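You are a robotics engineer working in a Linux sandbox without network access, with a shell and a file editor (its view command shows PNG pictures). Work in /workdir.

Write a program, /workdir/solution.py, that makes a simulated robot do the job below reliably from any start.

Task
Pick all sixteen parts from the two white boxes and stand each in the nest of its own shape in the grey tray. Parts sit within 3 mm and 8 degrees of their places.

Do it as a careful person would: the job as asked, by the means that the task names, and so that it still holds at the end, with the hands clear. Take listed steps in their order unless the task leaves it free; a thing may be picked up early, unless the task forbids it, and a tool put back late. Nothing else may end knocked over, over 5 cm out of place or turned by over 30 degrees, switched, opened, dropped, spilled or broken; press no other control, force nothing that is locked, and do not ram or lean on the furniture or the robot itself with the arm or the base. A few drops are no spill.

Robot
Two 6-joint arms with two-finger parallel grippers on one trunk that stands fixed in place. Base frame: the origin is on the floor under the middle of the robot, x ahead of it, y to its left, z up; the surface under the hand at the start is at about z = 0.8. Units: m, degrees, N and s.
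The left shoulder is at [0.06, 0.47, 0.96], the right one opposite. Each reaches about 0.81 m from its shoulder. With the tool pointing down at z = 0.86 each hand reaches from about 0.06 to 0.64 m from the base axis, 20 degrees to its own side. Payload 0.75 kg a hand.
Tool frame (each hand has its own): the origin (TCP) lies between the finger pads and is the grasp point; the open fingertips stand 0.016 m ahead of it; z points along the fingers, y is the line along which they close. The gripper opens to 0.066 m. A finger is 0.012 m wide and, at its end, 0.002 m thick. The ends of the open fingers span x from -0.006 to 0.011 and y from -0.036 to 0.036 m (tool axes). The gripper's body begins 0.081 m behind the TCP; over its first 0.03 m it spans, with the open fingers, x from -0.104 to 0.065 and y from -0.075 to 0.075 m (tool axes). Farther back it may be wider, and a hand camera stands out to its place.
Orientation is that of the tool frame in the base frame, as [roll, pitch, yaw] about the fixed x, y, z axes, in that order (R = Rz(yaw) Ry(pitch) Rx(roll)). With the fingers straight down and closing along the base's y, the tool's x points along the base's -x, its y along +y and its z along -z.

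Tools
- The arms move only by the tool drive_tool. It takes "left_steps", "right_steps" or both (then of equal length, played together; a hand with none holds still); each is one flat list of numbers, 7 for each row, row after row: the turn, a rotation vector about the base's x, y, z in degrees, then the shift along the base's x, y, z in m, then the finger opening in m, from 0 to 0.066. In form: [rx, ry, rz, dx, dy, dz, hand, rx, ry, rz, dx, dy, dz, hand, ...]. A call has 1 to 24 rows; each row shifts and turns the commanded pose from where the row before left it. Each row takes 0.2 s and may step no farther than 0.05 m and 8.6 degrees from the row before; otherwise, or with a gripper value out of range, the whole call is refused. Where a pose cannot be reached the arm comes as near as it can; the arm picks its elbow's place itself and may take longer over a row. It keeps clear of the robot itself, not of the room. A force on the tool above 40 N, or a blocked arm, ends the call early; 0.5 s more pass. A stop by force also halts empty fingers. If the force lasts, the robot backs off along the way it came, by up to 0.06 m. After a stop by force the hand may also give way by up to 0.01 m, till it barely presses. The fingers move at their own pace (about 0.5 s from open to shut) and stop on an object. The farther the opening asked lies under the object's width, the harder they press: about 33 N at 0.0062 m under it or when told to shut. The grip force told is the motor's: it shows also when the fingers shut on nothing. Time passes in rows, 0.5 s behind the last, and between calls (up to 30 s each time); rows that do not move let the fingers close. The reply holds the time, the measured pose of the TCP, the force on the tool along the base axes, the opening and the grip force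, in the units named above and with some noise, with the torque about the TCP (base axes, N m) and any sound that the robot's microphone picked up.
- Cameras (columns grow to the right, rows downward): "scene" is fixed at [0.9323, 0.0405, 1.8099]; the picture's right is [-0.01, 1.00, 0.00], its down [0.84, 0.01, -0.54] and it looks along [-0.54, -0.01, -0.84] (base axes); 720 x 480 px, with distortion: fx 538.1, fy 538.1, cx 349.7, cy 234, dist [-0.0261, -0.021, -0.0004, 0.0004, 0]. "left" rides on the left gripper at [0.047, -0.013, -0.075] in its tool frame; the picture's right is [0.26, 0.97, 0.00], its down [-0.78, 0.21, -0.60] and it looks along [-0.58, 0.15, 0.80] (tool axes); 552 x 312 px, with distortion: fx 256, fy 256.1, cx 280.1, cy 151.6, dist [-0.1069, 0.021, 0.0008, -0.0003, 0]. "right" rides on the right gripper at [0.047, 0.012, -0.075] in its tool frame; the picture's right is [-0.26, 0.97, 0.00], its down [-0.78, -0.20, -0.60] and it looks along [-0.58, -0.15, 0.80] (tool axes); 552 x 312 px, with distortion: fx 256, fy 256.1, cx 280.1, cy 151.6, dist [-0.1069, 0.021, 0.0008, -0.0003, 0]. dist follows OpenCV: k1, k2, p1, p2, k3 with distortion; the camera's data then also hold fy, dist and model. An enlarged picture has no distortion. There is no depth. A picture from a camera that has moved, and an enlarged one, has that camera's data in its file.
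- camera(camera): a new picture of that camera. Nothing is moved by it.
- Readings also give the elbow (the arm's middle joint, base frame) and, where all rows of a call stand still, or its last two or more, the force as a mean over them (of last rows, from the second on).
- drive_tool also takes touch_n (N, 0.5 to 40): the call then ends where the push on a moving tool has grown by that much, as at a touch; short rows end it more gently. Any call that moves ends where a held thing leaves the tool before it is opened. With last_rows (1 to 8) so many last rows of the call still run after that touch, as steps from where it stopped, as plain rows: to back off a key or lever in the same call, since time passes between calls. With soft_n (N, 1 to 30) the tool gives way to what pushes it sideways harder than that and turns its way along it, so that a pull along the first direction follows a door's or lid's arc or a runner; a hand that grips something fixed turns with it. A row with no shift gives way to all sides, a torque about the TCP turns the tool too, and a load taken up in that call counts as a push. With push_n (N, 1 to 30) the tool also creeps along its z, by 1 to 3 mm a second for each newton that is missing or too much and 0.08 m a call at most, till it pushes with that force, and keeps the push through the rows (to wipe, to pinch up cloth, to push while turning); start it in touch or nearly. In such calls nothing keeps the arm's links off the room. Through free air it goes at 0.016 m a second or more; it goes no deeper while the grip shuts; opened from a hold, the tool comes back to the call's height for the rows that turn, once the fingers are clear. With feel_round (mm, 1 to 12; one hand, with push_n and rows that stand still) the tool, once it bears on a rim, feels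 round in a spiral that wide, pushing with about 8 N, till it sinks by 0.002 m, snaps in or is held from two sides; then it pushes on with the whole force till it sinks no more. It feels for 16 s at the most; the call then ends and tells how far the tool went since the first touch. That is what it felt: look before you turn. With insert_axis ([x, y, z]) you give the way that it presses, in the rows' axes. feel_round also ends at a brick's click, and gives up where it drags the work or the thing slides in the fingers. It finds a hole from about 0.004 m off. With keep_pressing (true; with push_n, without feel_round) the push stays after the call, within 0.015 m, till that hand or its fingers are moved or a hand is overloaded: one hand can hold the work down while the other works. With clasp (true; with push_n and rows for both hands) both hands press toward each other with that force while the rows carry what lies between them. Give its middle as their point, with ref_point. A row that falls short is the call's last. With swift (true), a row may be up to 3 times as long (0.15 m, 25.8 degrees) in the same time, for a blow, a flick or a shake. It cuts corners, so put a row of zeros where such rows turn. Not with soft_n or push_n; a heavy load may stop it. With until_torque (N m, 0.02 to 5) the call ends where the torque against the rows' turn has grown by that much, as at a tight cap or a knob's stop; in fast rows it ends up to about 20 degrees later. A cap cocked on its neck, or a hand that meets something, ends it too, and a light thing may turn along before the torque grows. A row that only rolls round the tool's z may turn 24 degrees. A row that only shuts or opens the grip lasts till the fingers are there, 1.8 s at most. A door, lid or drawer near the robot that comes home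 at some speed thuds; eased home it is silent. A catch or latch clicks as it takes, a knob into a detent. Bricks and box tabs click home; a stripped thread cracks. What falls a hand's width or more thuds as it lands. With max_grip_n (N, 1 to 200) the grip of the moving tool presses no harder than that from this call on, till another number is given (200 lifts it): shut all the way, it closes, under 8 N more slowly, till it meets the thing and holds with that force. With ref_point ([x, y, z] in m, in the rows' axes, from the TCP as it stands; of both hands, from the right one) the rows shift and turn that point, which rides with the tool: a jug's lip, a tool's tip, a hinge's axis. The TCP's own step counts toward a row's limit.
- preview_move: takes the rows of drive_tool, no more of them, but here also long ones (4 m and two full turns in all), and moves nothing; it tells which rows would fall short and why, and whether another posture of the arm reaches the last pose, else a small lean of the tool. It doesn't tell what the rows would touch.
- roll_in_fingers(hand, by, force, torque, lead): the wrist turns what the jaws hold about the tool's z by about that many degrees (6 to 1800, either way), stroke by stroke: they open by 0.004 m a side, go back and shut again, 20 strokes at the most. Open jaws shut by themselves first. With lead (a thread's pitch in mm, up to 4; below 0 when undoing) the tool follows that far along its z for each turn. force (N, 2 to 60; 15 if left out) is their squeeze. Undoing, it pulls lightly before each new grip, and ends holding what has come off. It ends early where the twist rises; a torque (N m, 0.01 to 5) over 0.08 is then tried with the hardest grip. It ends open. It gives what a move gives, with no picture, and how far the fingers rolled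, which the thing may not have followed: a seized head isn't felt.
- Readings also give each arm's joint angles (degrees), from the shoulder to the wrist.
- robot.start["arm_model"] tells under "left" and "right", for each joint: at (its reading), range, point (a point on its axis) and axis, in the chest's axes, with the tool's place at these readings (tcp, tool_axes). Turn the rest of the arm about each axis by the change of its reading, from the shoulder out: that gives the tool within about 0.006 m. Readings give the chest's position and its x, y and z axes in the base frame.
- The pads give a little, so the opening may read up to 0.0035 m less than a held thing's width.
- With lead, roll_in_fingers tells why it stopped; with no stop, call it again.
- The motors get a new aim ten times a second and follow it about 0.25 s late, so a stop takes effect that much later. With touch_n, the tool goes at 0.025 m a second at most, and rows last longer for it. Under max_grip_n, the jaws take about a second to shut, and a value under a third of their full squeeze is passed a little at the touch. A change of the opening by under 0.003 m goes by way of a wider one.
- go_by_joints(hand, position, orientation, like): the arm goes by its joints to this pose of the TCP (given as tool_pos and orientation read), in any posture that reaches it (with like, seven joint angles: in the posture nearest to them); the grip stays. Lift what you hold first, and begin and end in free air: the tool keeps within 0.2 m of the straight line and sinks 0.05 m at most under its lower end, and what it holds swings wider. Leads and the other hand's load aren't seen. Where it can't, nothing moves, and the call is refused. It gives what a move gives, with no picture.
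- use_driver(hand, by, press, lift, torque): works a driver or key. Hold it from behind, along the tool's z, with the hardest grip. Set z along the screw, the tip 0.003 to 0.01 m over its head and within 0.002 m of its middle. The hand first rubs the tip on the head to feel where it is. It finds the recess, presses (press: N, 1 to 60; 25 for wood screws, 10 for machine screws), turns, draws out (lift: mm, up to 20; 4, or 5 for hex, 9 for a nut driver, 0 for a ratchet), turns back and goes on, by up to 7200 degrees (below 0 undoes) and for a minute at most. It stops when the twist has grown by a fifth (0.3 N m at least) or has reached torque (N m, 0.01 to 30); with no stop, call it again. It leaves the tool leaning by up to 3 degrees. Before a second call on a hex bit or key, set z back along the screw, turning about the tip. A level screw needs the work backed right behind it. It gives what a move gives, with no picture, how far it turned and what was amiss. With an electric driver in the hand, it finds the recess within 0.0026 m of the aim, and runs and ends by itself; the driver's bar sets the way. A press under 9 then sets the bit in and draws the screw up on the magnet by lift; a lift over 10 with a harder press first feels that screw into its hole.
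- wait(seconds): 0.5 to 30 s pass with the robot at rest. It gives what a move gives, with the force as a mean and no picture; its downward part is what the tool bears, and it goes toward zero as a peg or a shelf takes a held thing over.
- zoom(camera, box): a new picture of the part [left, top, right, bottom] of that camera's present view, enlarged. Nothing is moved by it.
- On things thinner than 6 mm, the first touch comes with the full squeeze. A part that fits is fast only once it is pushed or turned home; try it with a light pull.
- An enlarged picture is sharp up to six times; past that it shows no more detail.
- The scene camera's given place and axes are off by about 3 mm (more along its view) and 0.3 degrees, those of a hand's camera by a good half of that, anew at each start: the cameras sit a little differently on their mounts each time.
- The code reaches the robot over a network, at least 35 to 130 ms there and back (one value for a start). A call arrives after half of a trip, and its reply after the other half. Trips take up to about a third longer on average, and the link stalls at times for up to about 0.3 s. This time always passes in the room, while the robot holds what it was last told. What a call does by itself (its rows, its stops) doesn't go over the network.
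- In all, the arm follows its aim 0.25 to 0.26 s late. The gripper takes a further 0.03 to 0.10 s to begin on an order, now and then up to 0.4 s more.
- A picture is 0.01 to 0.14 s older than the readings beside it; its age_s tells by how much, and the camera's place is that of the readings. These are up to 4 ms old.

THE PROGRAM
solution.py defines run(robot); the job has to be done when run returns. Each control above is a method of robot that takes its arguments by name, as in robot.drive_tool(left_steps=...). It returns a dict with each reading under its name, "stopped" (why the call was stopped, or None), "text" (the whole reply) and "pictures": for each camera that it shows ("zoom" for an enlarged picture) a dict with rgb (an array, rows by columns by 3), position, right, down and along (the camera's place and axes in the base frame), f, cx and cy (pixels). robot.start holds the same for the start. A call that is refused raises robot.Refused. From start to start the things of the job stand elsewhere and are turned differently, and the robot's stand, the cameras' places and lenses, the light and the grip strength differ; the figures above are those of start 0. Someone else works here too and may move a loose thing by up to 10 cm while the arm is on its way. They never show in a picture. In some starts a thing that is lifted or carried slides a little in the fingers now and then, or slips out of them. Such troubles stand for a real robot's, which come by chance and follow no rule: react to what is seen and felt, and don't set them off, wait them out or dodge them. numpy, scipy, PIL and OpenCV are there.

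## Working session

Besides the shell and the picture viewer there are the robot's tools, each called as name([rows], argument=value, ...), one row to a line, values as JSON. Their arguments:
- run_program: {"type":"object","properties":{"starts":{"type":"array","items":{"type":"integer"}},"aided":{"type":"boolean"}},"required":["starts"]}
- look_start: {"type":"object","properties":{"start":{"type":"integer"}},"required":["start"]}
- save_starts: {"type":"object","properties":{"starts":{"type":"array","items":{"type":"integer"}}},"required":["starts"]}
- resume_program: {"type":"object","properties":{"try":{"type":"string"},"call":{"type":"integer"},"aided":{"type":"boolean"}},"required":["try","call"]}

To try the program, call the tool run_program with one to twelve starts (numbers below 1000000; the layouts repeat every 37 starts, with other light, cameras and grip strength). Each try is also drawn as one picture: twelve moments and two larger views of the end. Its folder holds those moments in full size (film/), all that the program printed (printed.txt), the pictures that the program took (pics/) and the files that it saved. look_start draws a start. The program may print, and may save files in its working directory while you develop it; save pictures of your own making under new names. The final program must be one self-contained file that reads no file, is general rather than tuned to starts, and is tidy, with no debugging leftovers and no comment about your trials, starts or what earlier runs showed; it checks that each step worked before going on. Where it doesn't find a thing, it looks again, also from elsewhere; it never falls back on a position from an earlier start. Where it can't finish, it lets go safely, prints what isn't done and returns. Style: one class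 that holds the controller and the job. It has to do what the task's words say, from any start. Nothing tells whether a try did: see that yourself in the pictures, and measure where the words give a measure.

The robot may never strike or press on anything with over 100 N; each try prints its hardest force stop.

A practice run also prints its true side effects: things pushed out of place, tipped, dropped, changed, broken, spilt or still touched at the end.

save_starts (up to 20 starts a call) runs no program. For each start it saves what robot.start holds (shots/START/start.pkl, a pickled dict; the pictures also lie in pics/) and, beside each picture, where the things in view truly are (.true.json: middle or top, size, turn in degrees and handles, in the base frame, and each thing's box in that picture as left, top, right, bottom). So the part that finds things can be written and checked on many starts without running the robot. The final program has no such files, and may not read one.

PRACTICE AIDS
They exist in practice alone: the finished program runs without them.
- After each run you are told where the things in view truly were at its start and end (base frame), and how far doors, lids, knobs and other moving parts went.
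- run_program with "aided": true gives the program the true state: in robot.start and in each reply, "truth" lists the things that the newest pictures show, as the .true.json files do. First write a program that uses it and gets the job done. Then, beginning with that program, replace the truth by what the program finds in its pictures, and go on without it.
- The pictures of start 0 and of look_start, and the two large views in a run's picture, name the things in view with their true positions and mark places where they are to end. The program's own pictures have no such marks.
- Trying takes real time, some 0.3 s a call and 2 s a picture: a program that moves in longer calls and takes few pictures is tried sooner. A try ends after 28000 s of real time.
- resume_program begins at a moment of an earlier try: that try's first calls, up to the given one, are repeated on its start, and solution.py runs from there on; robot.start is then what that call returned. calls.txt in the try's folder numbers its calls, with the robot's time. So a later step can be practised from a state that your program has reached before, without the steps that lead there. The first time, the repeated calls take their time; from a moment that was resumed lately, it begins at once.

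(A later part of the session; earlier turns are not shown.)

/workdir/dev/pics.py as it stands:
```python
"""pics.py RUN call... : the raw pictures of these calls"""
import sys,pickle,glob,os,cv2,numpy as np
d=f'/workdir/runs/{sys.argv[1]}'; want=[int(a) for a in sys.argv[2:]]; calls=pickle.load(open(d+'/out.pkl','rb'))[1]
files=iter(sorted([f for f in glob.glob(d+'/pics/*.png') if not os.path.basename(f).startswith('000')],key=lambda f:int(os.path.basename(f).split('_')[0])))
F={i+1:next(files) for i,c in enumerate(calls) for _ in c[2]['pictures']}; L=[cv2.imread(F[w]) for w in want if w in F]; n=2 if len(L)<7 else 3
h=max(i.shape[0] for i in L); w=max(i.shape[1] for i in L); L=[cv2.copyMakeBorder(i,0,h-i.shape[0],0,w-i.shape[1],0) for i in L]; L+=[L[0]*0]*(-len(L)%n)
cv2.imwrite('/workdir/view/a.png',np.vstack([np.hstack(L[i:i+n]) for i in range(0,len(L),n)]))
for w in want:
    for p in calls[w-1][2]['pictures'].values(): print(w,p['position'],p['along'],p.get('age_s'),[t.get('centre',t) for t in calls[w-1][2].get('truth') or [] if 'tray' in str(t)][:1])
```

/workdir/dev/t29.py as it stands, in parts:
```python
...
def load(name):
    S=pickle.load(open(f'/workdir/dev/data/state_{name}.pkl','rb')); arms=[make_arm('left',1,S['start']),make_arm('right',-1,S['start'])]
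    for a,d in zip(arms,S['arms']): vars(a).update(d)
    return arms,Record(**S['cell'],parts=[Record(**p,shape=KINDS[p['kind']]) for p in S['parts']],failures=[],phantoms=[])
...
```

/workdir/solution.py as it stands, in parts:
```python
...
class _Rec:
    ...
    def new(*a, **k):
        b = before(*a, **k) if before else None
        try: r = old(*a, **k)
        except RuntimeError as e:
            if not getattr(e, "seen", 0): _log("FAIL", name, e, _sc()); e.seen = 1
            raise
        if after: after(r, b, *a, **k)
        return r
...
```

```bash
cd /workdir && ls runs/031_start1005 runs/031_start1005/film; dev/S 031_start1005 0 345 900 | grep SURVEY; cat runs/031_start1005/printed.txt | head -30
```

```text
runs/031_start1005:
calls.txt
film
film.png
log.txt
out.pkl
pics
printed.txt
solution.py

runs/031_start1005/film:
00_0s.png
01_70s.png
02_117s.png
03_193s.png
04_298s.png
05_460s.png
06_719s.png
07_856s.png
08_962s.png
09_1151s.png
10_1330s.png
11_1565s.png
[19 SURVEY filled 0 round 278,-123 t0 s94; feed 415,-533 t0 s93; clamp 281,-265 t0 s92; squar 424,-343 t0 s92; feed 430,-406 t0 s92; hex s 437,372 t0 s91; hex s 379,209 t0 s90; corne 372,285 t0 s89; squar 309,-596 t0 s88; guide 468,167 t0 s88; corne 342,-472 t0 s87; round 262,193 t0 s84; clamp 431,233 t0 s84; hex s 440,-597 t0 s82; pushe 629,-367 t0 s77; guide 492,129 t0 s71 MISSING []
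[339 SURVEY filled 11 hex s 313,86 t90 s104; feed 415,-533 t0 s92; corne 372,286 t0 s89; guide 492,130 t0 s78; pushe 629,-367 t0 s77 MISSING []
Looking again, because the right arm was stopped (stopped in row 10 (right hand): the held thing left the tool; the commanded pose is now the measured one).
Looking again, because the pusher head is not where it was seen.
Looking again, because the pusher head is not where it was seen.
Looking again, because the pusher head is not where it was seen.
Looking again, because the pusher head is not where it was seen.
Looking again, because the pusher head is not where it was seen.
Looking again, because the pusher head is not where it was seen.
Looking again, because the pusher head is not where it was seen.
Looking again, because the pusher head is not where it was seen.
Looking again, because the pusher head is not where it was seen.
Looking again, because the pusher head is not where it was seen.
Looking again, because the pusher head is not where it was seen.
Looking again, because the pusher head is not where it was seen.
Looking again, because the pusher head is not where it was seen.
Not done: no part in the nest for pusher head
```

look_start(start=1005)

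```text
time_s: 0.0
left_tool_pos: [0.3472, 0.0568, 1.0149]
left_orientation: [179.2, -0.7, 179.8]
left_ft_force: [0.8, 0.0, -0.7]
left_wrist_torque: [0.0, 0.01, 0.02]
left_width: 0.066
left_gripper_force: 0.1
left_joint angles: [55.1, 31.8, 0.0, 52.3, 0.2, 97.0, 54.9]
left_elbow: [0.179, 0.2989, 1.1841]
right_tool_pos: [0.3322, -0.2541, 1.103]
right_orientation: [-179.5, -0.5, -179.9]
right_ft_force: [-0.4, 0.2, 0.6]
right_wrist_torque: [-0.03, 0.01, 0.0]
right_width: 0.066
right_gripper_force: 0.0
right_joint angles: [38.5, -1.2, 0.0, 83.2, -0.1, 98.8, 38.3]
right_elbow: [0.102, -0.4371, 1.2612]
chest position: [0.0001, -0.0001, 0.96]
chest axes: [[1.0, 0.0, 0.0], [0.0, 1.0, 0.0], [0.0, 0.0, 1.0]]
pictures: runs/032_start1005/pics/000_scene.png, runs/032_start1005/pics/000_right.png, runs/032_start1005/pics/000_left.png
```

View /workdir/runs/032_start1005/pics/000_scene.png

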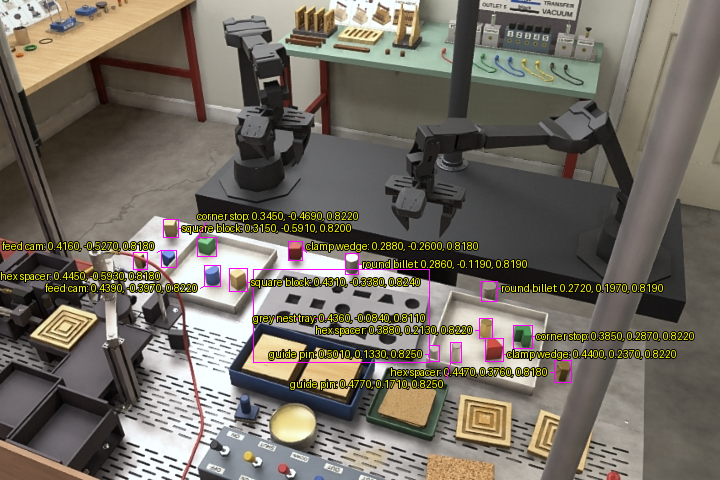

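View /workdir/runs/031_start1005/film.png

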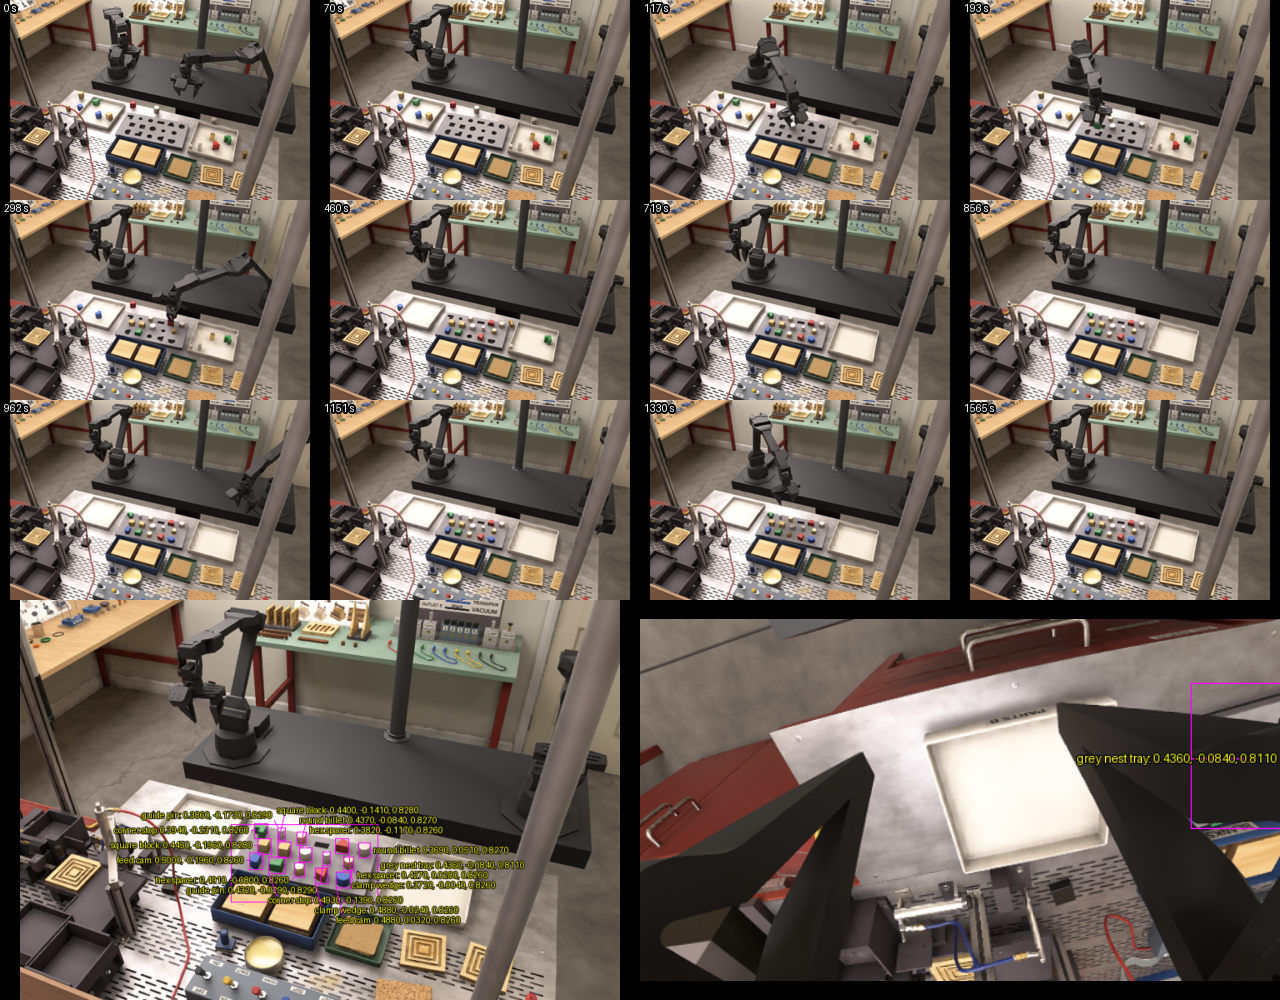

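```bash
cd /workdir && ls shots | tr '\n' ' '; for s in 6 43 80 228 265; do [ -d shots/$s ] && python3 - <<EOF
import json,glob
for f in sorted(glob.glob('shots/$s/**/*.true.json',recursive=True)):
    d=json.load(open(f))
    t=d if isinstance(d,list) else d.get('things',d)
    print(f,[ (x.get('name'),x.get('middle') or x.get('top')) for x in t if 'pusher' in x.get('name','')], len(t))
EOF
done; ls runs/031_start1005/pics | head -30; dev/P 031_start1005 0 20
```

```text
0 1 10 11 12 13 14 15 16 17 18 19 2 20 200 201 202 203 204 205 206 207 208 209 21 210 211 212 213 214 215 216 217 218 219 22 220 221 222 223 224 225 226 227 228 229 23 230 231 232 233 234 235 236 237 238 239 24 240 241 242 243 244 245 246 247 248 249 25 250 251 252 253 254 255 256 257 258 259 26 260 261 262 263 264 265 266 267 268 269 27 270 271 272 273 274 275 276 277 278 279 28 280 281 282 283 284 285 286 287 288 289 29 290 291 292 293 294 295 296 297 298 299 3 30 31 32 33 34 35 36 37 38 39 4 5 6 7 8 9 shots/6/pics/000_left.true.json [] 16
shots/6/pics/000_right.true.json [] 16
shots/6/pics/000_scene.true.json [] 16
shots/228/pics/000_left.true.json [] 16
shots/228/pics/000_right.true.json [] 16
shots/228/pics/000_scene.true.json [] 16
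shots/265/pics/000_left.true.json [] 16
shots/265/pics/000_right.true.json [] 16
shots/265/pics/000_scene.true.json [] 16
000_left.json
000_left.png
000_right.json
000_right.png
000_scene.json
000_scene.png
005_scene.json
005_scene.png
006_zoom.json
006_zoom.png
007_zoom.json
007_zoom.png
008_zoom.json
008_zoom.png
009_zoom.json
009_zoom.png
010_zoom.json
010_zoom.png
011_zoom.json
011_zoom.png
012_zoom.json
012_zoom.png
013_zoom.json
013_zoom.png
014_zoom.json
014_zoom.png
015_zoom.json
015_zoom.png
016_zoom.json
016_zoom.png
4s 5z 6z 7z 8z 9z 10z 11z 12z 13z 14z 15z 16z 17z 18z 19z
```

```bash
cd /workdir && python3 - <<'EOF'
from PIL import Image
import glob
fs=sorted(glob.glob('runs/031_start1005/pics/0[01][0-9]_zoom.png'))
print(fs)
ims=[Image.open(f) for f in fs]
print([i.size for i in ims])
W=4
w,h=480,320
m=Image.new('RGB',(W*w,((len(ims)+W-1)//W)*h))
for k,i in enumerate(ims): m.paste(i.resize((w,h)),((k%W)*w,(k//W)*h))
m.save('view/a.png')
EOF
```

```text
['runs/031_start1005/pics/006_zoom.png', 'runs/031_start1005/pics/007_zoom.png', 'runs/031_start1005/pics/008_zoom.png', 'runs/031_start1005/pics/009_zoom.png', 'runs/031_start1005/pics/010_zoom.png', 'runs/031_start1005/pics/011_zoom.png', 'runs/031_start1005/pics/012_zoom.png', 'runs/031_start1005/pics/013_zoom.png', 'runs/031_start1005/pics/014_zoom.png', 'runs/031_start1005/pics/015_zoom.png', 'runs/031_start1005/pics/016_zoom.png', 'runs/031_start1005/pics/017_zoom.png', 'runs/031_start1005/pics/018_zoom.png', 'runs/031_start1005/pics/019_zoom.png']
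[(720, 482), (720, 482), (720, 482), (720, 482), (720, 482), (720, 482), (720, 482), (720, 482), (720, 482), (720, 482), (720, 482), (720, 482), (720, 482), (720, 482)]
```

View /workdir/view/a.png

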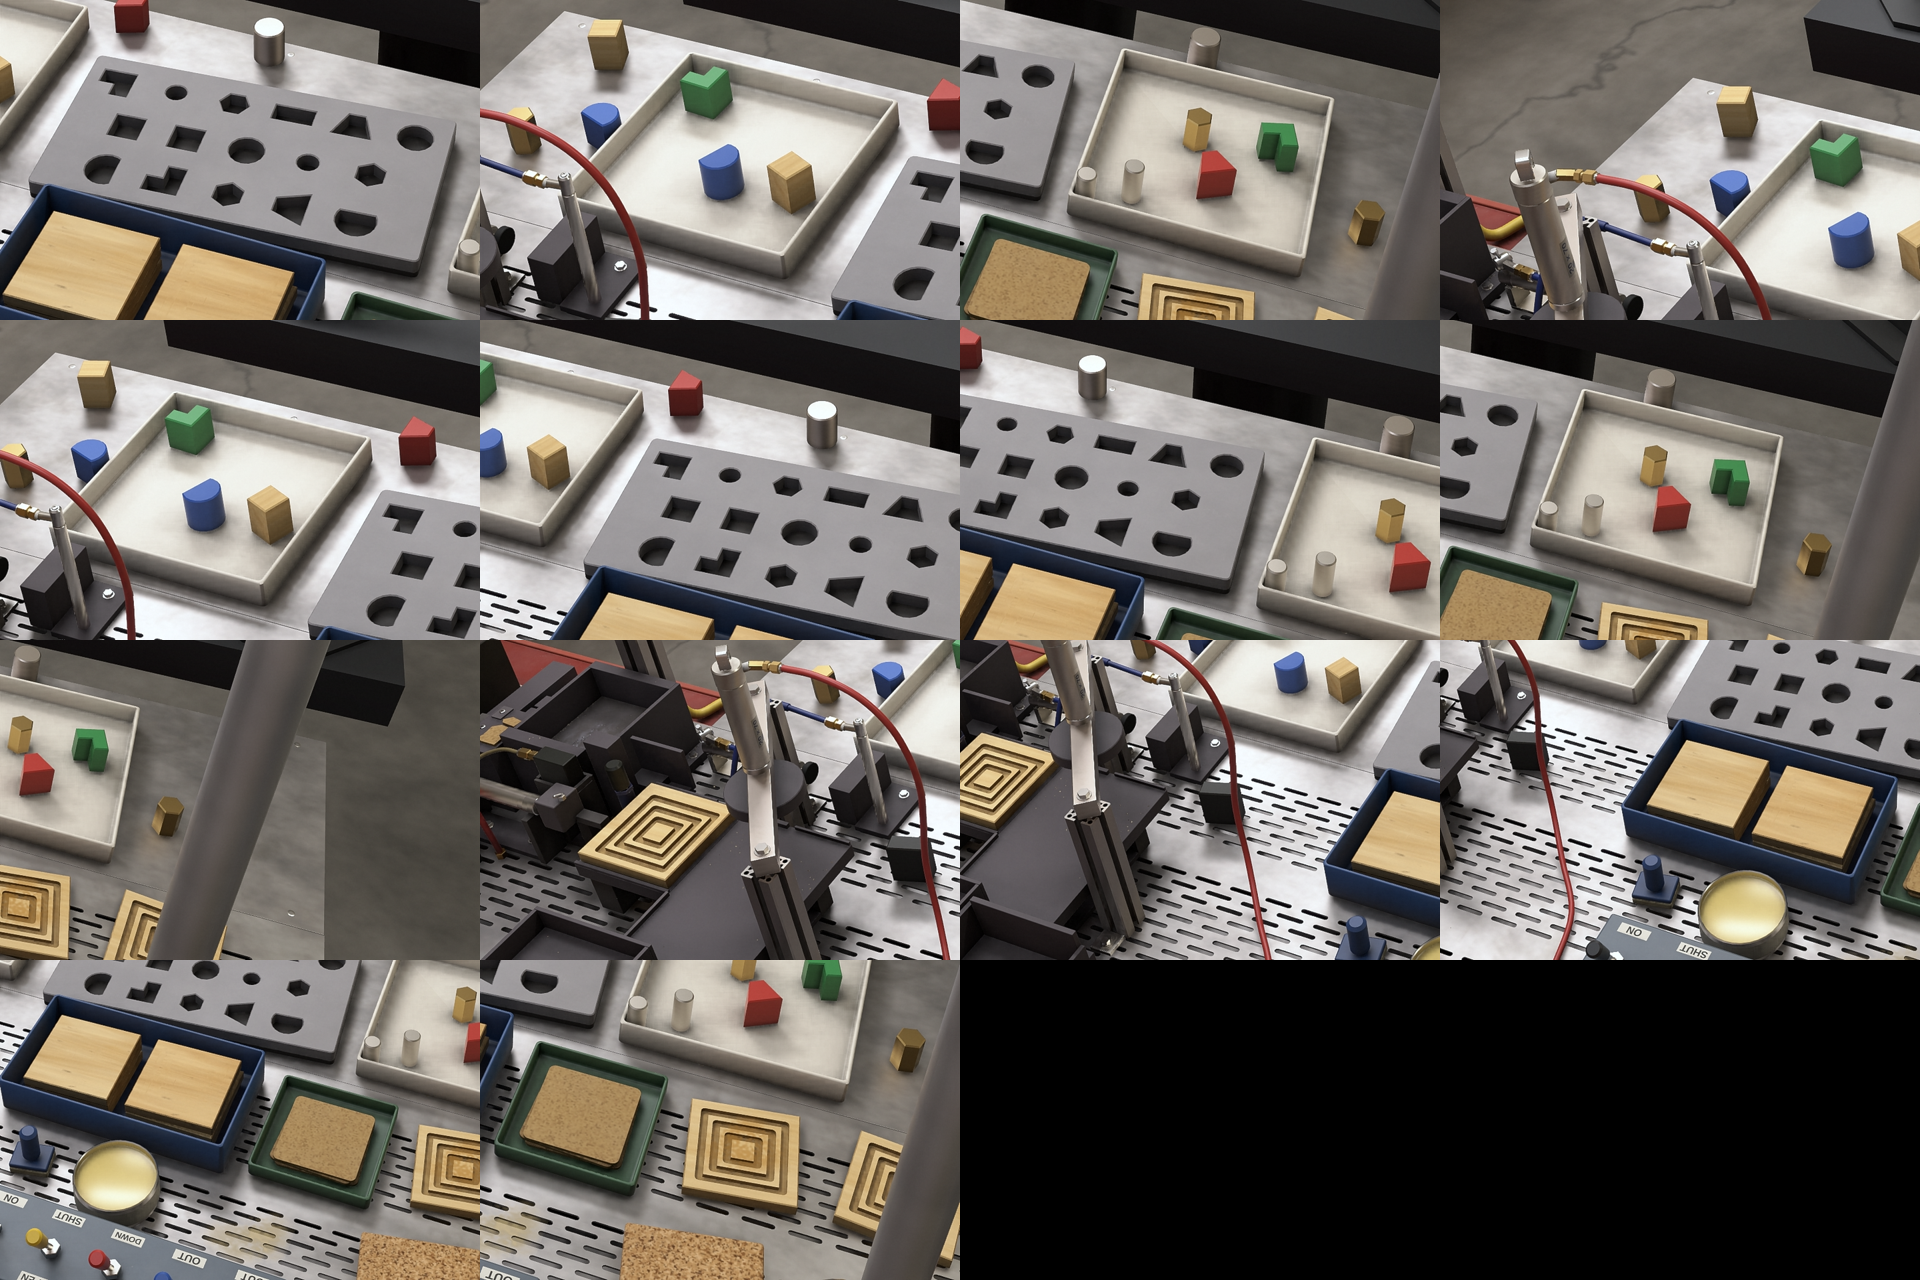

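```bash
cd /workdir && dev/P 031_start1005 460 470; dev/P 031_start1005 508 514; dev/P 031_start1005 574 586;  dev/L 031_start1005 460 468 | cut -c1-260; grep -n "def " src/f_job.py
```

```text
462r 465r 467r
508z 511r 513r
574z 576r 578r 585r
[461 steer [-0.7 1. 0.1 0.2 -0.1 0.1]
[462 tray 77 0.89 [ 0.1 -0.4 -0.1 -0. ] 
[462 seated 13 hex spacer True 60 [0. 0.2 0.2]
[462 MOVE right pusher head [ 629. -367.1] nest None w 0 cost 7.39 1.59 lean [38, 38] q5 [-92, -84]
[464 travel [-0.4 0.6 0.9 0. 0. 0. ]
[465 part 72 [ 1.7 1.4 -0. 0. -0. 0.4]
[466 steer [ 0.2 0.1 0.1 -0.1 -0.1 -0.4]
[467 FAIL see_part the pusher head is not where it was seen 0
22:    def __init__(self, robot):
35:    def read(self, reply):
40:    def drive(self, arm, path, pace, learning):
58:    def play(self, arm, steps):
68:    def set_fingers(self, arm, opening):
72:    def steer(self, arm, target, pace=0.4, pressing=False):
76:    def travel(self, arm, target):
81:    def park(self, but=None):
88:    def scene_view(self):
92:    def zoom(self, centre, half):
101:    def tray_view(self, tray):
104:    def hand_view(self, arm):
111:    def find_tray(self):
126:    def follow_tray(self):
140:    def locate_box(self, guess):
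146:    def locate_furniture(self):
152:    def check_nests(self, view):
167:    def add_view(self, view, seeds):
172:    def survey(self):
188:    def sweep(self):
202:    def calibrate(self, arm):
224:    def see_part(self, arm, part, window):
238:    def see_load(self, arm, view, fresh=False):
259:    def see_tray(self, arm, view, tray, nest):
271:    def sees_seated(self, arm, tray, nest):
277:    def approach(self, move):
287:    def reach(self, arm, part, grip):
306:    def drag(self, arm, part, way):
316:    def pick(self, arm, part, grip):
329:    def carry(self, arm, goals):
337:    def release(self, arm, opening):
342:    def insert(self, arm, nest):
380:    def set_down(self, arm, goals):
397:    def transfer(self, move):
417:    def free_hands(self):
437:    def seat_parts(self, parts):
448:    def work(self, thorough):
468:    def run(self):
487:def run(robot):
```

```bash
cd /workdir && cat src/f_job.py
```

```text
# ---------------------------------------------------------------- the job

# Views of the tray for calibrating an arm: height of the tool, then its lean, sway and roll in degrees.
CALIBRATION_VIEWS = ((0.97, 10, 0, 0), (0.93, 0, -12, 70), (0.91, 28, 0, 140), (0.90, -8, 0, 0), (0.92, 15, 12, -80))

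# Expected shift and turn of the tray as a hand sees it and of a part that stands on the bench;
# then, in the tool's frame, of a part that has shifted in the fingers and of one that has not.
TRAY_SPREAD = np.r_[np.array([2, 2, 0.3]) * MM, np.array([0.1, 0.1, 0.15]) * DEG]
PART_SPREAD = np.r_[np.array([20, 20, 0.5]) * MM, np.array([0.15, 0.15, 20]) * DEG]
LOAD_SPREAD = np.r_[np.array([2, 2, 0.7]) * MM, np.array([0.5, 1, 5]) * DEG]
STEADY_SPREAD = np.r_[np.array([0.3, 0.3, 0.1]) * MM, np.array([0.15, 0.3, 0.2]) * DEG]

# Where to aim (mm) after each landing on a nest's rim: away from the hand's camera, and across its view.
FEELERS = ((0, 0), (-1.1, 0), (1.1, 0), (0, 1.1), (0, -1.1), (-2.2, 0), (2.2, 0))

PATIENCE = 12  # rounds in a row that may seat no part


class Job:
    """The controller of both arms and the job. A step that fails raises RuntimeError and leads to a new survey."""

    def __init__(self, robot):
        self.robot = robot
        self.arms = [make_arm("left", 1, robot.start), make_arm("right", -1, robot.start)]
        self.scene_camera = camera_pose(robot.start["pictures"]["scene"])
        self.scene, self.views, self.first_views = None, [], {}
        self.cell = Record(tray=None, bench=None, boxes=[], parts=[], filled=set(), failures=[], phantoms=[])
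        self.read(robot.start)
        tray = spot_tray(make_view(robot.start["pictures"]["scene"], self.scene_camera))
        for arm in self.arms:
            arm.aim, arm.parking = command_for(arm, arm.joints), best_parking(arm, self.scene_camera[:3, 3], tray)

    # ------------------------------------------------------------ moving

    def read(self, reply):
        for arm in self.arms:
            arm.joints = backward(arm, read_pose(arm.name, reply))
            arm.width = reply[arm.name + "_width"]

    def drive(self, arm, path, pace, learning):
        """Follow a path of joint readings, leading each joint by its dead band.

        The robot does not report its command. The estimate of it takes up a share (learning) of what the move missed.
        """
        aims, expected = [arm.aim], command_for(arm, arm.joints)
        band = dead_band(arm, arm.joints)
        lead = np.clip(arm.aim - expected, -band, band)
        for before, after in zip([arm.joints] + path, path):
            band = dead_band(arm, after)
            lead = np.clip(lead + 8 * (after - before), -band, band)
            aims.append(command_for(arm, after) + lead)
            expected = np.clip(expected, aims[-1] - band, aims[-1] + band)
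        reply = self.play(arm, paced(arm, aims, pace))
        if arm.joints[2] < JOINT_RANGE[2, 0]:  # a stretched arm settles late
            self.read(self.robot.wait(seconds=0.7))
        arm.aim = aims[-1] + (1 if "out of reach" in reply["text"] else learning) * (command_for(arm, arm.joints) - expected)

    def play(self, arm, steps):
        rows = np.c_[steps[:, 3:] / DEG, steps[:, :3], np.full(len(steps), min(arm.opening, FULLY_OPEN))]
        for first in range(0, len(rows), 24):
            reply = self.robot.drive_tool(**{arm.name + "_steps": rows[first:first + 24].ravel().tolist()})
            self.read(reply)
            if reply["stopped"]:
                arm.aim = command_for(arm, arm.joints)
                raise RuntimeError(f"the {arm.name} arm was stopped ({reply['stopped']})")
        return reply

    def set_fingers(self, arm, opening):
        arm.opening = opening
        self.play(arm, np.zeros((2, 6)))

    def steer(self, arm, target, pace=0.4, pressing=False):
        """Go straight to a tool pose nearby, or as near to it as the arm reaches."""
        self.drive(arm, straight(arm, true_pose(arm, arm.joints), target), pace, 0 if pressing else 0.3)

    def travel(self, arm, target):
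        """Go round all known things to a tool pose, slowly where the way is narrow."""
        path, room = plan_route(self.cell, arm, target)
        self.drive(arm, path, 1 if room > 7 * MM else 0.4, 0.5)

    def park(self, but=None):
        for arm in self.arms:
            if arm is not but and abs(arm.joints - arm.parking).max() > 8 * DEG:
                self.travel(arm, true_pose(arm, arm.parking))

    # ------------------------------------------------------------ looking

    def scene_view(self):
        grey = self.scene.grey if self.scene else np.ones(3)
        self.scene = make_view(self.robot.camera(camera="scene")["pictures"]["scene"], self.scene_camera, grey)

    def zoom(self, centre, half):
        """An enlarged scene view of a patch of the bench, or None if it lies outside the picture."""
        corners = centre + grid((-half[0], half[0]), (-half[1], half[1]), (-22 * MM, 26 * MM))
        pixels = np.clip(project(self.scene, corners), 0, self.scene.size)
        if np.ptp(pixels, axis=0).min() < 20:
            return None
        reply = self.robot.zoom(camera="scene", box=np.r_[pixels.min(0), pixels.max(0)].tolist())
        return make_view(reply["pictures"]["zoom"], self.scene_camera, self.scene.grey)

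    def tray_view(self, tray):
        return self.zoom(tray[:3, 3], abs(tray[:2, :2]) @ TRAY_SIZE[:2] / 2) or self.scene

    def hand_view(self, arm):
        """A new view of the hand's camera, with the fingers that block some of it."""
        tool = true_pose(arm, arm.joints)
        view = make_view(self.robot.camera(camera=arm.name)["pictures"][arm.name], tool @ lens(arm), arm.grey)
        view.fingers = placed(tool, fingers(arm.width))
        return view

    def find_tray(self):
        """Find the empty tray, and correct the scene camera's pose so that the tray lies flat on the bench."""
        self.scene_view()
        guess = spot_tray(self.scene)
        view = self.tray_view(guess)
        tray = search_tray(view, guess, [], 24, 0.4)
        if tray is None:
            raise RuntimeError("the tray was not found")
        level = motion(np.r_[0, 0, 0, aligning(tray[:3, 2], Z)], self.scene_camera[:3, 3])
        correction = shift(Z * (TRAY_Z - (level @ tray)[2, 3])) @ level
        self.scene_camera = self.scene.camera = view.camera = correction @ self.scene_camera
        self.cell.tray = correction @ tray
        self.scene.grey = view.grey = tray_tint(view, self.cell.tray, [])
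        return view

    def follow_tray(self):
        """See whether the tray is still in its place, and if not, where it is now."""
        self.scene_view()
        cell, edges = self.cell, tray_edges(self.cell.filled)
        for moved in (False, True):
            guess = spot_outline(self.scene, edges[::3], cell.tray, 0.12, np.arange(-45, 46, 2) * DEG) if moved else cell.tray
            view = self.tray_view(guess)
            tray = fit(view, lambda _: edges, guess, LEVEL, (8, 6, 4, 3, 2))
            if edge_support(view, *image_edges(view, tray, edges)[1:])[0] > 0.42:
                if abs(apply(tray, edges[:, 0]) - apply(cell.tray, edges[:, 0])).max() > 1.5 * MM:
                    cell.tray, self.first_views = tray, {}
                return view
        raise RuntimeError("the tray was not found")

    def locate_box(self, guess):
        """Find a box in the scene picture, then more exactly in an enlarged one."""
        rough = spot_outline(self.scene, BOX_EDGES, guess, 0.11, np.arange(-8, 9, 2) * DEG)
        view = self.zoom(rough[:3, 3] + Z * BOX_HEIGHT, (0.14, 0.14)) or self.scene
        return spot_outline(view, BOX_EDGES, rough, 0.03, np.arange(-4, 5) * DEG)

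    def locate_furniture(self):
        cell = self.cell
        if cell.bench is None:
            cell.bench = spot_outline(self.scene, BENCH_EDGES, shift(np.r_[cell.tray[:2, 3] - (0.16, 0.59), BENCH_Z]), 0.15)
        cell.boxes = [self.locate_box(cell.bench @ shift((0.15, y, 0))) for y in (0.28, 0.905)]

    def check_nests(self, view):
        """Find out which nests are filled. A hand looks at those that a scene view shows neither filled nor empty."""
        cell = self.cell
        cell.filled = {nest for nest in ALL_NESTS if is_seated(view, cell.tray, nest)}
        for nest in sorted(ALL_NESTS - cell.filled):
            place = seat(cell.tray, nest)[:3, 3]
            arm = min(self.arms, key=lambda arm: np.linalg.norm(place - arm.shoulder))
            if arm.calibrated and emptiness(view, cell.tray, nest) < 0.25:
                self.park(but=arm)
                arm.opening = FULLY_OPEN
                self.travel(arm, lookout(arm, np.r_[place[:2] - 0.05 * unit((place - arm.shoulder)[:2]), 0.91], 12, 0, 0))
                if self.sees_seated(arm, cell.tray, nest):
                    cell.filled.add(nest)
        self.park()

    def add_view(self, view, seeds):
        view.seeds = seeds[in_picture(view, project(view, seeds)) & on_bench(self.cell, seeds)]
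        if len(view.seeds):
            self.views.append(view)

    def survey(self):
        """Find the tray, the furniture, the filled nests and the loose parts with the scene camera."""
        cell = self.cell
        self.park()
        view = self.find_tray() if cell.tray is None else self.follow_tray()
        self.locate_furniture()
        self.check_nests(view)
        cell.parts, self.views = [], []
        if missing_kinds(cell, []):
            for centre in apply(cell.bench, grid((0.115, 0.355), np.arange(0.085, BENCH_SIZE[1], 0.21), [TRAY_SIZE[2]])):
                view = self.zoom(centre, (0.16, 0.135))
                if view:
                    view.before = self.first_views.setdefault(tuple(centre), view)
                    self.add_view(view, centre + SEED_STEP * grid(np.arange(-3.5, 4), range(-3, 4), [0]))
            cell.parts = find_parts(cell, self.views)

    def sweep(self):
        """Look over the whole bench with the hands, for parts that the scene camera does not show."""
        cell = self.cell
        seeds = apply(cell.bench, grid(*[np.arange(10 * MM, size, SEED_STEP) for size in BENCH_SIZE], [TRAY_SIZE[2]]))
        for arm in self.arms:
            self.park(but=arm)
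            arm.opening = FULLY_OPEN
            for side, depth in grid((0.08, 0.24, 0.4, 0.54), (-0.04, 0.08, 0.2)):
                point = apply(cell.bench, np.array([depth, BENCH_SIZE[1] / 2 + side * arm.side, 0.105]))
                self.travel(arm, lookout(arm, point, 60 * max(depth, 0), 0, 0))
                view = self.hand_view(arm)
                self.add_view(view, seeds[np.linalg.norm(seeds - view.camera[:3, 3], axis=1) < 0.25 + 0.3 * depth])
        cell.parts = find_parts(cell, self.views)

    def calibrate(self, arm):
        """Learn where the hand really is from a few looks at the tray, which has to stay in its place meanwhile."""
        place, sightings = self.cell.tray, 0
        arm.errors, arm.certainty = np.zeros(len(ERROR_SPREAD)), np.diag(ERROR_SPREAD ** -2.0)
        for height, lean, sway, roll in CALIBRATION_VIEWS:
            self.travel(arm, lookout(arm, np.r_[place[:2, 3] + (0, 0.05 * arm.side), height], lean, sway, roll))
            view = self.hand_view(arm)
            screens = view.fingers + part_bodies(self.cell)
            tray = search_tray(view, place, screens, 32 if sightings else 56, 0.6)
            if tray is not None and (sightings < 2 or np.linalg.norm((tray - place)[:3, 3]) < 14 * MM):
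                learn_errors(arm, place @ inverse(tray) @ view.camera)
                if not sightings:
                    arm.grey = tray_tint(view, tray, screens)
                sightings += 1
        self.park()
        self.follow_tray()
        if self.cell.tray is not place:
            raise RuntimeError("the tray has moved")
        if sightings < 3:
            raise RuntimeError(f"the {arm.name} hand did not see the tray")
        arm.calibrated = True

    def see_part(self, arm, part, window):
        """Update a loose part's pose from the hand's camera."""
        view, T = self.hand_view(arm), part.pose
        screens = view.fingers + [body for body in obstacles(self.cell, part)
                                  if hidden(T[None, :3, 3], view.camera[:3, 3], [body], 45 * MM)[0]]
        plain = tilt(T) < 5 * DEG and floor_height(self.cell, T[:3, 3]) < TRAY_Z
        guesses = [motion(np.r_[part.ray * depth * window, Z * yaw * DEG], T[:3, 3]) @ T
                   for depth in ((0,) if plain else (0, -1, 1)) for yaw in (0, -8, 8)]
        match = match_part(view, part.shape, guesses, window, PART_SPREAD if plain else UNBOUND / 4, screens, prior=T)
        if match.score < (0.42 if plain and part.score > SURE else 0.52):
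            self.cell.phantoms.append(part)
            raise RuntimeError(f"the {part.kind} is not where it was seen")
        part.pose = nearest_twin(part.shape, match.pose, T)

    def see_load(self, arm, view, fresh=False):
        """Update the pose of the held part in the tool's frame."""
        load, pads = arm.load, 9 * MM * Z
        if arm.width < 8 * MM:
            raise RuntimeError(f"the {load.kind} is not in the fingers")
        view = Record(**{**vars(view), "camera": lens(arm)})
        screens = fingers(arm.width) + placed(inverse(true_pose(arm, arm.joints)) @ self.cell.tray, [TRAY_BODY])
        steady = match_part(view, load.shape, [load.taken], 0, STEADY_SPREAD, screens, prior=load.taken, pivot=pads)
        match = match_part(view, load.shape, [load.taken], 3 * MM, LOAD_SPREAD, screens, prior=load.taken, pivot=pads)
        if match.score < 0.68:
            guesses = [motion(np.r_[Z * slide * MM, Y * pitch * DEG], pads) @ load.taken @ turn(Z * spin * DEG)
                       for slide, pitch, spin in grid((0, 6), (0, -10, 10, -22, 22), range(-45, 46, 15))]
            moved = match_part(view, load.shape, guesses, 6 * MM, 3 * LOAD_SPREAD, screens, keep=6, pivot=pads)
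            match = moved if moved.evidence > 1.25 * match.evidence else match
        if max(match.score, steady.score) < 0.4:
            raise RuntimeError(f"the {load.kind} is not seen in the fingers")
        if fresh or match.evidence > 1.08 * steady.evidence:
            load.held = load.taken = nearest_twin(load.shape, match.pose, load.taken)
        else:
            load.held = steady.pose

    def see_tray(self, arm, view, tray, nest):
        """The tray's pose as the hand sees it near a nest, given where it was seen before."""
        screens = view.fingers + part_bodies(self.cell)
        if arm.load:
            screens += placed(true_pose(arm, arm.joints) @ arm.load.held, arm.load.shape.bodies)
        seen = fit(view, lambda T: nest_edges(view, T, screens), tray, TRAY_SPREAD, (10, 7, 5, 3, 2.5, 2.5),
                   pivot=(tray @ NESTS[nest][1])[:3, 3], signed=True)
        count, support = tray_support(view, seen, screens)
        if count > 12 and support < 0.5:
            raise RuntimeError("the tray is not where it was seen")
        return seen if count * support > 10 else tray

    def sees_seated(self, arm, tray, nest):
        view = self.hand_view(arm)
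        return is_seated(view, self.see_tray(arm, view, tray, nest), nest)

    # ------------------------------------------------------------ handling

    def approach(self, move):
        """Go near a part and look at it. Tells whether it lies as the move assumed."""
        arm, part = move.arm, move.part
        self.park(but=arm)
        part.pose, arm.opening = move.start.pose, move.start.opening
        self.travel(arm, backed(part.pose @ move.grip.pose, RISE))
        self.see_part(arm, part, 12 * MM)
        change = np.linalg.norm(difference(part.pose, move.start.pose).reshape(2, 3), axis=1)
        return (change < (9 * MM, 9 * DEG)).all()

    def reach(self, arm, part, grip):
        """Bring the open fingers to their place at a part."""
        for _ in range(4):
            near = backed(part.pose @ grip.pose, 20 * MM)
            self.steer(arm, near, 0.3)
            if np.linalg.norm((true_pose(arm, arm.joints) - near)[:3, 3]) > 9 * MM:
                raise RuntimeError(f"the way to the {part.kind} is blocked")
            self.see_part(arm, part, 4 * MM)
            miss = (inverse(part.pose @ grip.pose) @ true_pose(arm, arm.joints))[1, 3]
            if abs(miss) < max(arm.opening - grip.width, 6 * MM) / 5:
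                break
        for _ in range(3):
            self.steer(arm, part.pose @ grip.pose, 0.25)
            miss = np.linalg.norm(difference(part.pose @ grip.pose, true_pose(arm, arm.joints))[:3])
            if not 2.5 * MM < miss < 8 * MM:
                break
        if miss > 6 * MM:
            raise RuntimeError(f"the fingers did not get round the {part.kind}")

    def drag(self, arm, part, way):
        """Slide a part along a way under the fingertips."""
        tool = true_pose(arm, arm.joints)
        pressed = shift(-Z * 6 * MM) @ tool
        self.drive(arm, straight(arm, tool, pressed) + straight(arm, pressed, shift(way) @ pressed), 0.1, 0)
        self.steer(arm, shift(Z * 10 * MM) @ true_pose(arm, arm.joints))
        self.release(arm, arm.opening)
        part.pose = shift(way) @ part.pose
        self.see_part(arm, part, 12 * MM)

    def pick(self, arm, part, grip):
        opening = arm.opening
        part.held = part.taken = inverse(true_pose(arm, arm.joints)) @ part.pose
        self.set_fingers(arm, 0)
        if not 11 * MM < arm.width < grip.width + 4 * MM:
            self.cell.phantoms.append(part)
            self.release(arm, opening)
            raise RuntimeError(f"the fingers did not close on the {part.kind}")
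        self.cell.parts = [other for other in self.cell.parts if other is not part]
        arm.load = part
        self.steer(arm, shift(Z * RISE) @ true_pose(arm, arm.joints))
        self.see_load(arm, self.hand_view(arm), fresh=True)

    def carry(self, arm, goals):
        """Bring the held part over the handiest of some goal poses, and return that choice."""
        end = best_release(arm, goals, obstacles(self.cell))
        if end.cost == np.inf:
            raise RuntimeError(f"the {arm.load.kind} cannot be put down there as it is held")
        self.travel(arm, shift(Z * RISE) @ end.pose @ inverse(arm.load.held))
        return end

    def release(self, arm, opening):
        arm.load = None
        self.set_fingers(arm, opening)
        self.steer(arm, backed(true_pose(arm, arm.joints), RISE))

    def insert(self, arm, nest):
        """Line the held part up just over its nest, lower it in, let go and check that it stands there."""
        cell, load = self.cell, arm.load
        end = self.carry(arm, [seat(cell.tray, nest)])
        foot = -Z * np.sign(end.pose[2, 2]) * load.shape.height / 2
        tray, landings = cell.tray, 0
        for attempt in range(30):
            view, tool = self.hand_view(arm), true_pose(arm, arm.joints)
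            self.see_load(arm, view)
            tray = self.see_tray(arm, view, tray, nest)
            feeler = MM * np.dot(FEELERS[landings % len(FEELERS)], [np.cross(tool[:3, 1], Z), tool[:3, 1]])
            goal = shift(feeler) @ nearest_twin(load.shape, seat(tray, nest), tool @ load.held)
            miss = apply(tool @ load.held, foot) - apply(goal, foot)
            gap, aside = miss[2] - NEST_DEPTH, np.linalg.norm(miss[:2])
            askew = np.linalg.norm(difference(tool @ load.held, goal)[3:])
            hover = shift(Z * (NEST_DEPTH + 4 * MM)) @ goal @ inverse(load.held)
            if gap < -4.5 * MM and aside < 4 * MM and askew < 10 * DEG:
                break
            if strain(arm, hover, 8 * DEG) == np.inf:
                raise RuntimeError(f"the {load.kind} has turned too far in the fingers")
            if gap < 0 and (aside > 1.5 * MM or askew > 3 * DEG):
                self.steer(arm, shift(Z * (4 * MM - gap)) @ tool)
            elif gap > 8 * MM or aside > (0.9 + 0.03 * attempt) * MM or askew > 2.5 * DEG:
                self.steer(arm, hover)
            else:
                self.steer(arm, shift(-Z * (gap + 9 * MM) - miss * (0.5, 0.5, 0)) @ tool, 0.15, pressing=True)
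                if apply(true_pose(arm, arm.joints) @ load.held, foot)[2] > tray[2, 3] - 4.5 * MM:
                    self.steer(arm, shift(Z * 4 * MM) @ true_pose(arm, arm.joints))
                    landings += 1
        else:
            raise RuntimeError(f"the {load.kind} did not go into its nest")
        room = apply(tool, finger_points(end.opening))[:, 2].min() - tray[2, 3] - 2 * MM
        self.steer(arm, shift(-Z * min(room, miss[2] + 2.5 * MM)) @ tool, 0.15, pressing=True)
        self.release(arm, end.opening)
        cell.filled.add(nest)
        if not self.sees_seated(arm, tray, nest):
            raise RuntimeError(f"the {load.kind} is not seen standing in its nest")

    def set_down(self, arm, goals):
        """Put the held part down on the bench in one of some poses."""
        load = arm.load
        end = self.carry(arm, goals)
        with suppress(RuntimeError):
            self.see_load(arm, self.hand_view(arm))
        tool = end.pose @ inverse(load.held)
        self.steer(arm, shift(Z * 8 * MM) @ tool)
        for depth in np.array([3, 7, 11]) * MM:
            self.steer(arm, shift(-Z * depth) @ tool, 0.15, pressing=True)
            if true_pose(arm, arm.joints)[2, 3] > tool[2, 3] - depth + MM:
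                break
        self.release(arm, end.opening)
        load.pose = end.pose
        self.cell.parts.append(load)
        self.see_part(arm, load, 8 * MM)

    def transfer(self, move):
        """Carry out a move. Where it fails, the tool's pose is noted so that the next plan differs."""
        stage = move.start
        try:
            if not self.approach(move):
                return
            self.reach(move.arm, move.part, move.grip)
            if move.drag is not None:
                self.drag(move.arm, move.part, move.drag)
                return
            self.pick(move.arm, move.part, move.grip)
            stage = move.end
            if move.nest is None:
                self.set_down(move.arm, [move.end.pose])
            else:
                self.insert(move.arm, move.nest)
        except RuntimeError:
            self.cell.failures.append(stage.pose @ move.grip.pose)
            raise

    def free_hands(self):
        """Draw the hands up and put down whatever they still hold."""
        self.read(self.robot.wait(seconds=0.5))
        for arm in self.arms:
            tool = true_pose(arm, arm.joints)
            if arm.opening == 0 and (arm.width < 8 * MM or not arm.load):
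                arm.load = None
                self.set_fingers(arm, arm.width + 12 * MM)
            if tool[2, 3] < BENCH_Z + 0.075:
                way = min(BENCH_Z + 0.1 - tool[2, 3], RISE)
                self.steer(arm, shift(Z * way) @ tool if arm.load else backed(tool, way))
            if arm.load:
                with suppress(RuntimeError):
                    self.follow_tray()
                bodies = obstacles(self.cell)
                spots = free_spots(self.cell, bodies, [tool[:3, 3]], 8)
                self.set_down(arm, ways_to_rest(self.cell, arm, spots, bodies))

    # ------------------------------------------------------------ the whole job

    def seat_parts(self, parts):
        """Move the parts until none of them is left or can be moved. Tells whether there was any move."""
        cell, arms = self.cell, self.arms
        for count in range(3 * len(parts) + 3):
            left = [part for part in parts if id(part) in map(id, cell.parts)]
            move = left and (plan_next(cell, arms, left, nests_in_the_way(cell, arms)) or plan_next(cell, arms, left, set()))
            if not move:
                break
            self.transfer(move)
        return count > 0

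    def work(self, thorough):
        """One round: survey the bench and seat the parts that were found. Tells whether the survey found all seated."""
        cell = self.cell
        self.free_hands()
        self.survey()
        if len(cell.filled) == len(NESTS):
            return True
        for arm in self.arms:
            if not arm.calibrated:
                self.calibrate(arm)
        # A part that lies on the tray hides nests, so it gets a round of its own. Doubtful sightings come last.
        sure = [part for part in cell.parts if part.score > SURE]
        strays = [part for part in sure if floor_height(cell, part.pose[:3, 3]) == TRAY_Z]
        if not self.seat_parts(strays) and not self.seat_parts(sure):
            if missing_kinds(cell, sure if thorough else cell.parts):
                self.sweep()
            self.seat_parts(cell.parts)
            cell.phantoms += cell.parts
        return False

    def run(self):
        troubles = RuntimeError, ValueError, cv2.error, self.robot.Refused
        most, fruitless = 0, 0
        while fruitless < PATIENCE:
            try:
                if self.work(thorough=fruitless % 2 == 1):
                    print("All sixteen parts stand in their nests.")
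                    return
            except troubles as trouble:
                print(f"Looking again, because {trouble}.")
            fruitless = 0 if len(self.cell.filled) > most else fruitless + 1
            most = max(most, len(self.cell.filled))
        for step in (self.free_hands, self.free_hands, self.park):
            with suppress(*troubles):
                step()
        empty = [kind for nest, (kind, _) in enumerate(NESTS) if nest not in self.cell.filled]
        print("Not done:", "no part in the nest for " + ", ".join(empty) if empty else "the last check of the tray failed")


def run(robot):
    Job(robot).run()
```

```bash
cd /workdir && OMP_NUM_THREADS=1 python3 dev/pics.py 031_start1005 465 467 511 513 578 585; cat dev/replay.py
```

```text
465 [ 0.5904 -0.3327  0.9999] [ 0.2296  0.1293 -0.9647] 0.042 []
467 [ 0.6073 -0.3422  0.968 ] [ 0.2287  0.1298 -0.9648] 0.046 []
511 [ 0.6057 -0.3152  1.0025] [ 0.0343 -0.098  -0.9946] 0.041 []
513 [ 0.6217 -0.3258  0.9713] [ 0.0337 -0.1039 -0.994 ] 0.022 []
578 [ 0.5549 -0.3307  0.9256] [ 0.893   0.0433 -0.4479] 0.047 []
585 [ 0.4916 -0.3165  0.9572] [ 0.8925  0.0479 -0.4485] 0.024 []
"""replay.py RUN call [call...] : replays a logged run with its own solution.py and draws what was fitted at these picture calls"""
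import sys,pickle,runpy,glob,cv2,numpy as np,os
run=sys.argv[1]; want=[int(a) for a in sys.argv[2:]]; d=f'/workdir/runs/{run}'
st,calls,found=pickle.load(open(d+'/out.pkl','rb')); G={'__name__':'x'}; exec(compile(open(os.environ.get('SRC',d+'/solution.py')).read(),'solution.py','exec'),G)
D=G['_D']; ims={}; files=iter(sorted([f for f in glob.glob(d+'/pics/*.png') if not os.path.basename(f).startswith('000')],key=lambda f:int(os.path.basename(f).split('_')[0])))
class R:
    start=st; Refused=KeyError; i=0
    def __getattr__(s,name):
        def f(**kw):
            if s.i>=max(want): raise SystemExit
            n,k,r=calls[s.i]; s.i+=1; assert n==name,(s.i,n,name); r=dict(r)
            r['pictures']={c:{**p,'rgb':cv2.imread(next(files))[:,:,::-1].copy()} for c,p in r['pictures'].items()}
            return r
        return f
def dots(im,px,col):
    for a in px:
        if abs(a).max()<5e3: cv2.circle(im,tuple(int(round(x*16)) for x in a),14,col,-1,cv2.LINE_AA,4)
def hook(kind,r,a,k):
    n=len(D.calls)
    if n not in want: return
    v=a[0]; im=ims.setdefault(n,(255*(v.rgb[:,:,::-1]/255.)**.8).astype(np.uint8).copy())
    if kind=='match' and r and im.shape==v.rgb.shape: dots(im,G['image_edges'](v,r.pose,G['visible_edges'](v,a[1],r.pose,a[5] if len(a)>5 else ())[0])[1],(0,255,0))
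    if kind=='tray' and r[0]: dots(im,G['image_edges'](v,a[1],G['nest_edges'](*a))[1],(0,0,255))
    cv2.putText(im,str(n),(3,im.shape[0]-5),0,.6,(255,0,255),2)
D.hook=hook; D.cache=found; D.log=open('/tmp/replay.txt','w'); G['run'](R())
L=list(ims.values()); n=2 if len(L)<7 else 3
h=max(i.shape[0] for i in L); w=max(i.shape[1] for i in L); L=[cv2.copyMakeBorder(i,0,h-i.shape[0],0,w-i.shape[1],0) for i in L]; L+=[L[0]*0]*(-len(L)%n)
cv2.imwrite('/workdir/view/a.png',np.vstack([np.hstack(L[i:i+n]) for i in range(0,len(L),n)]))
```

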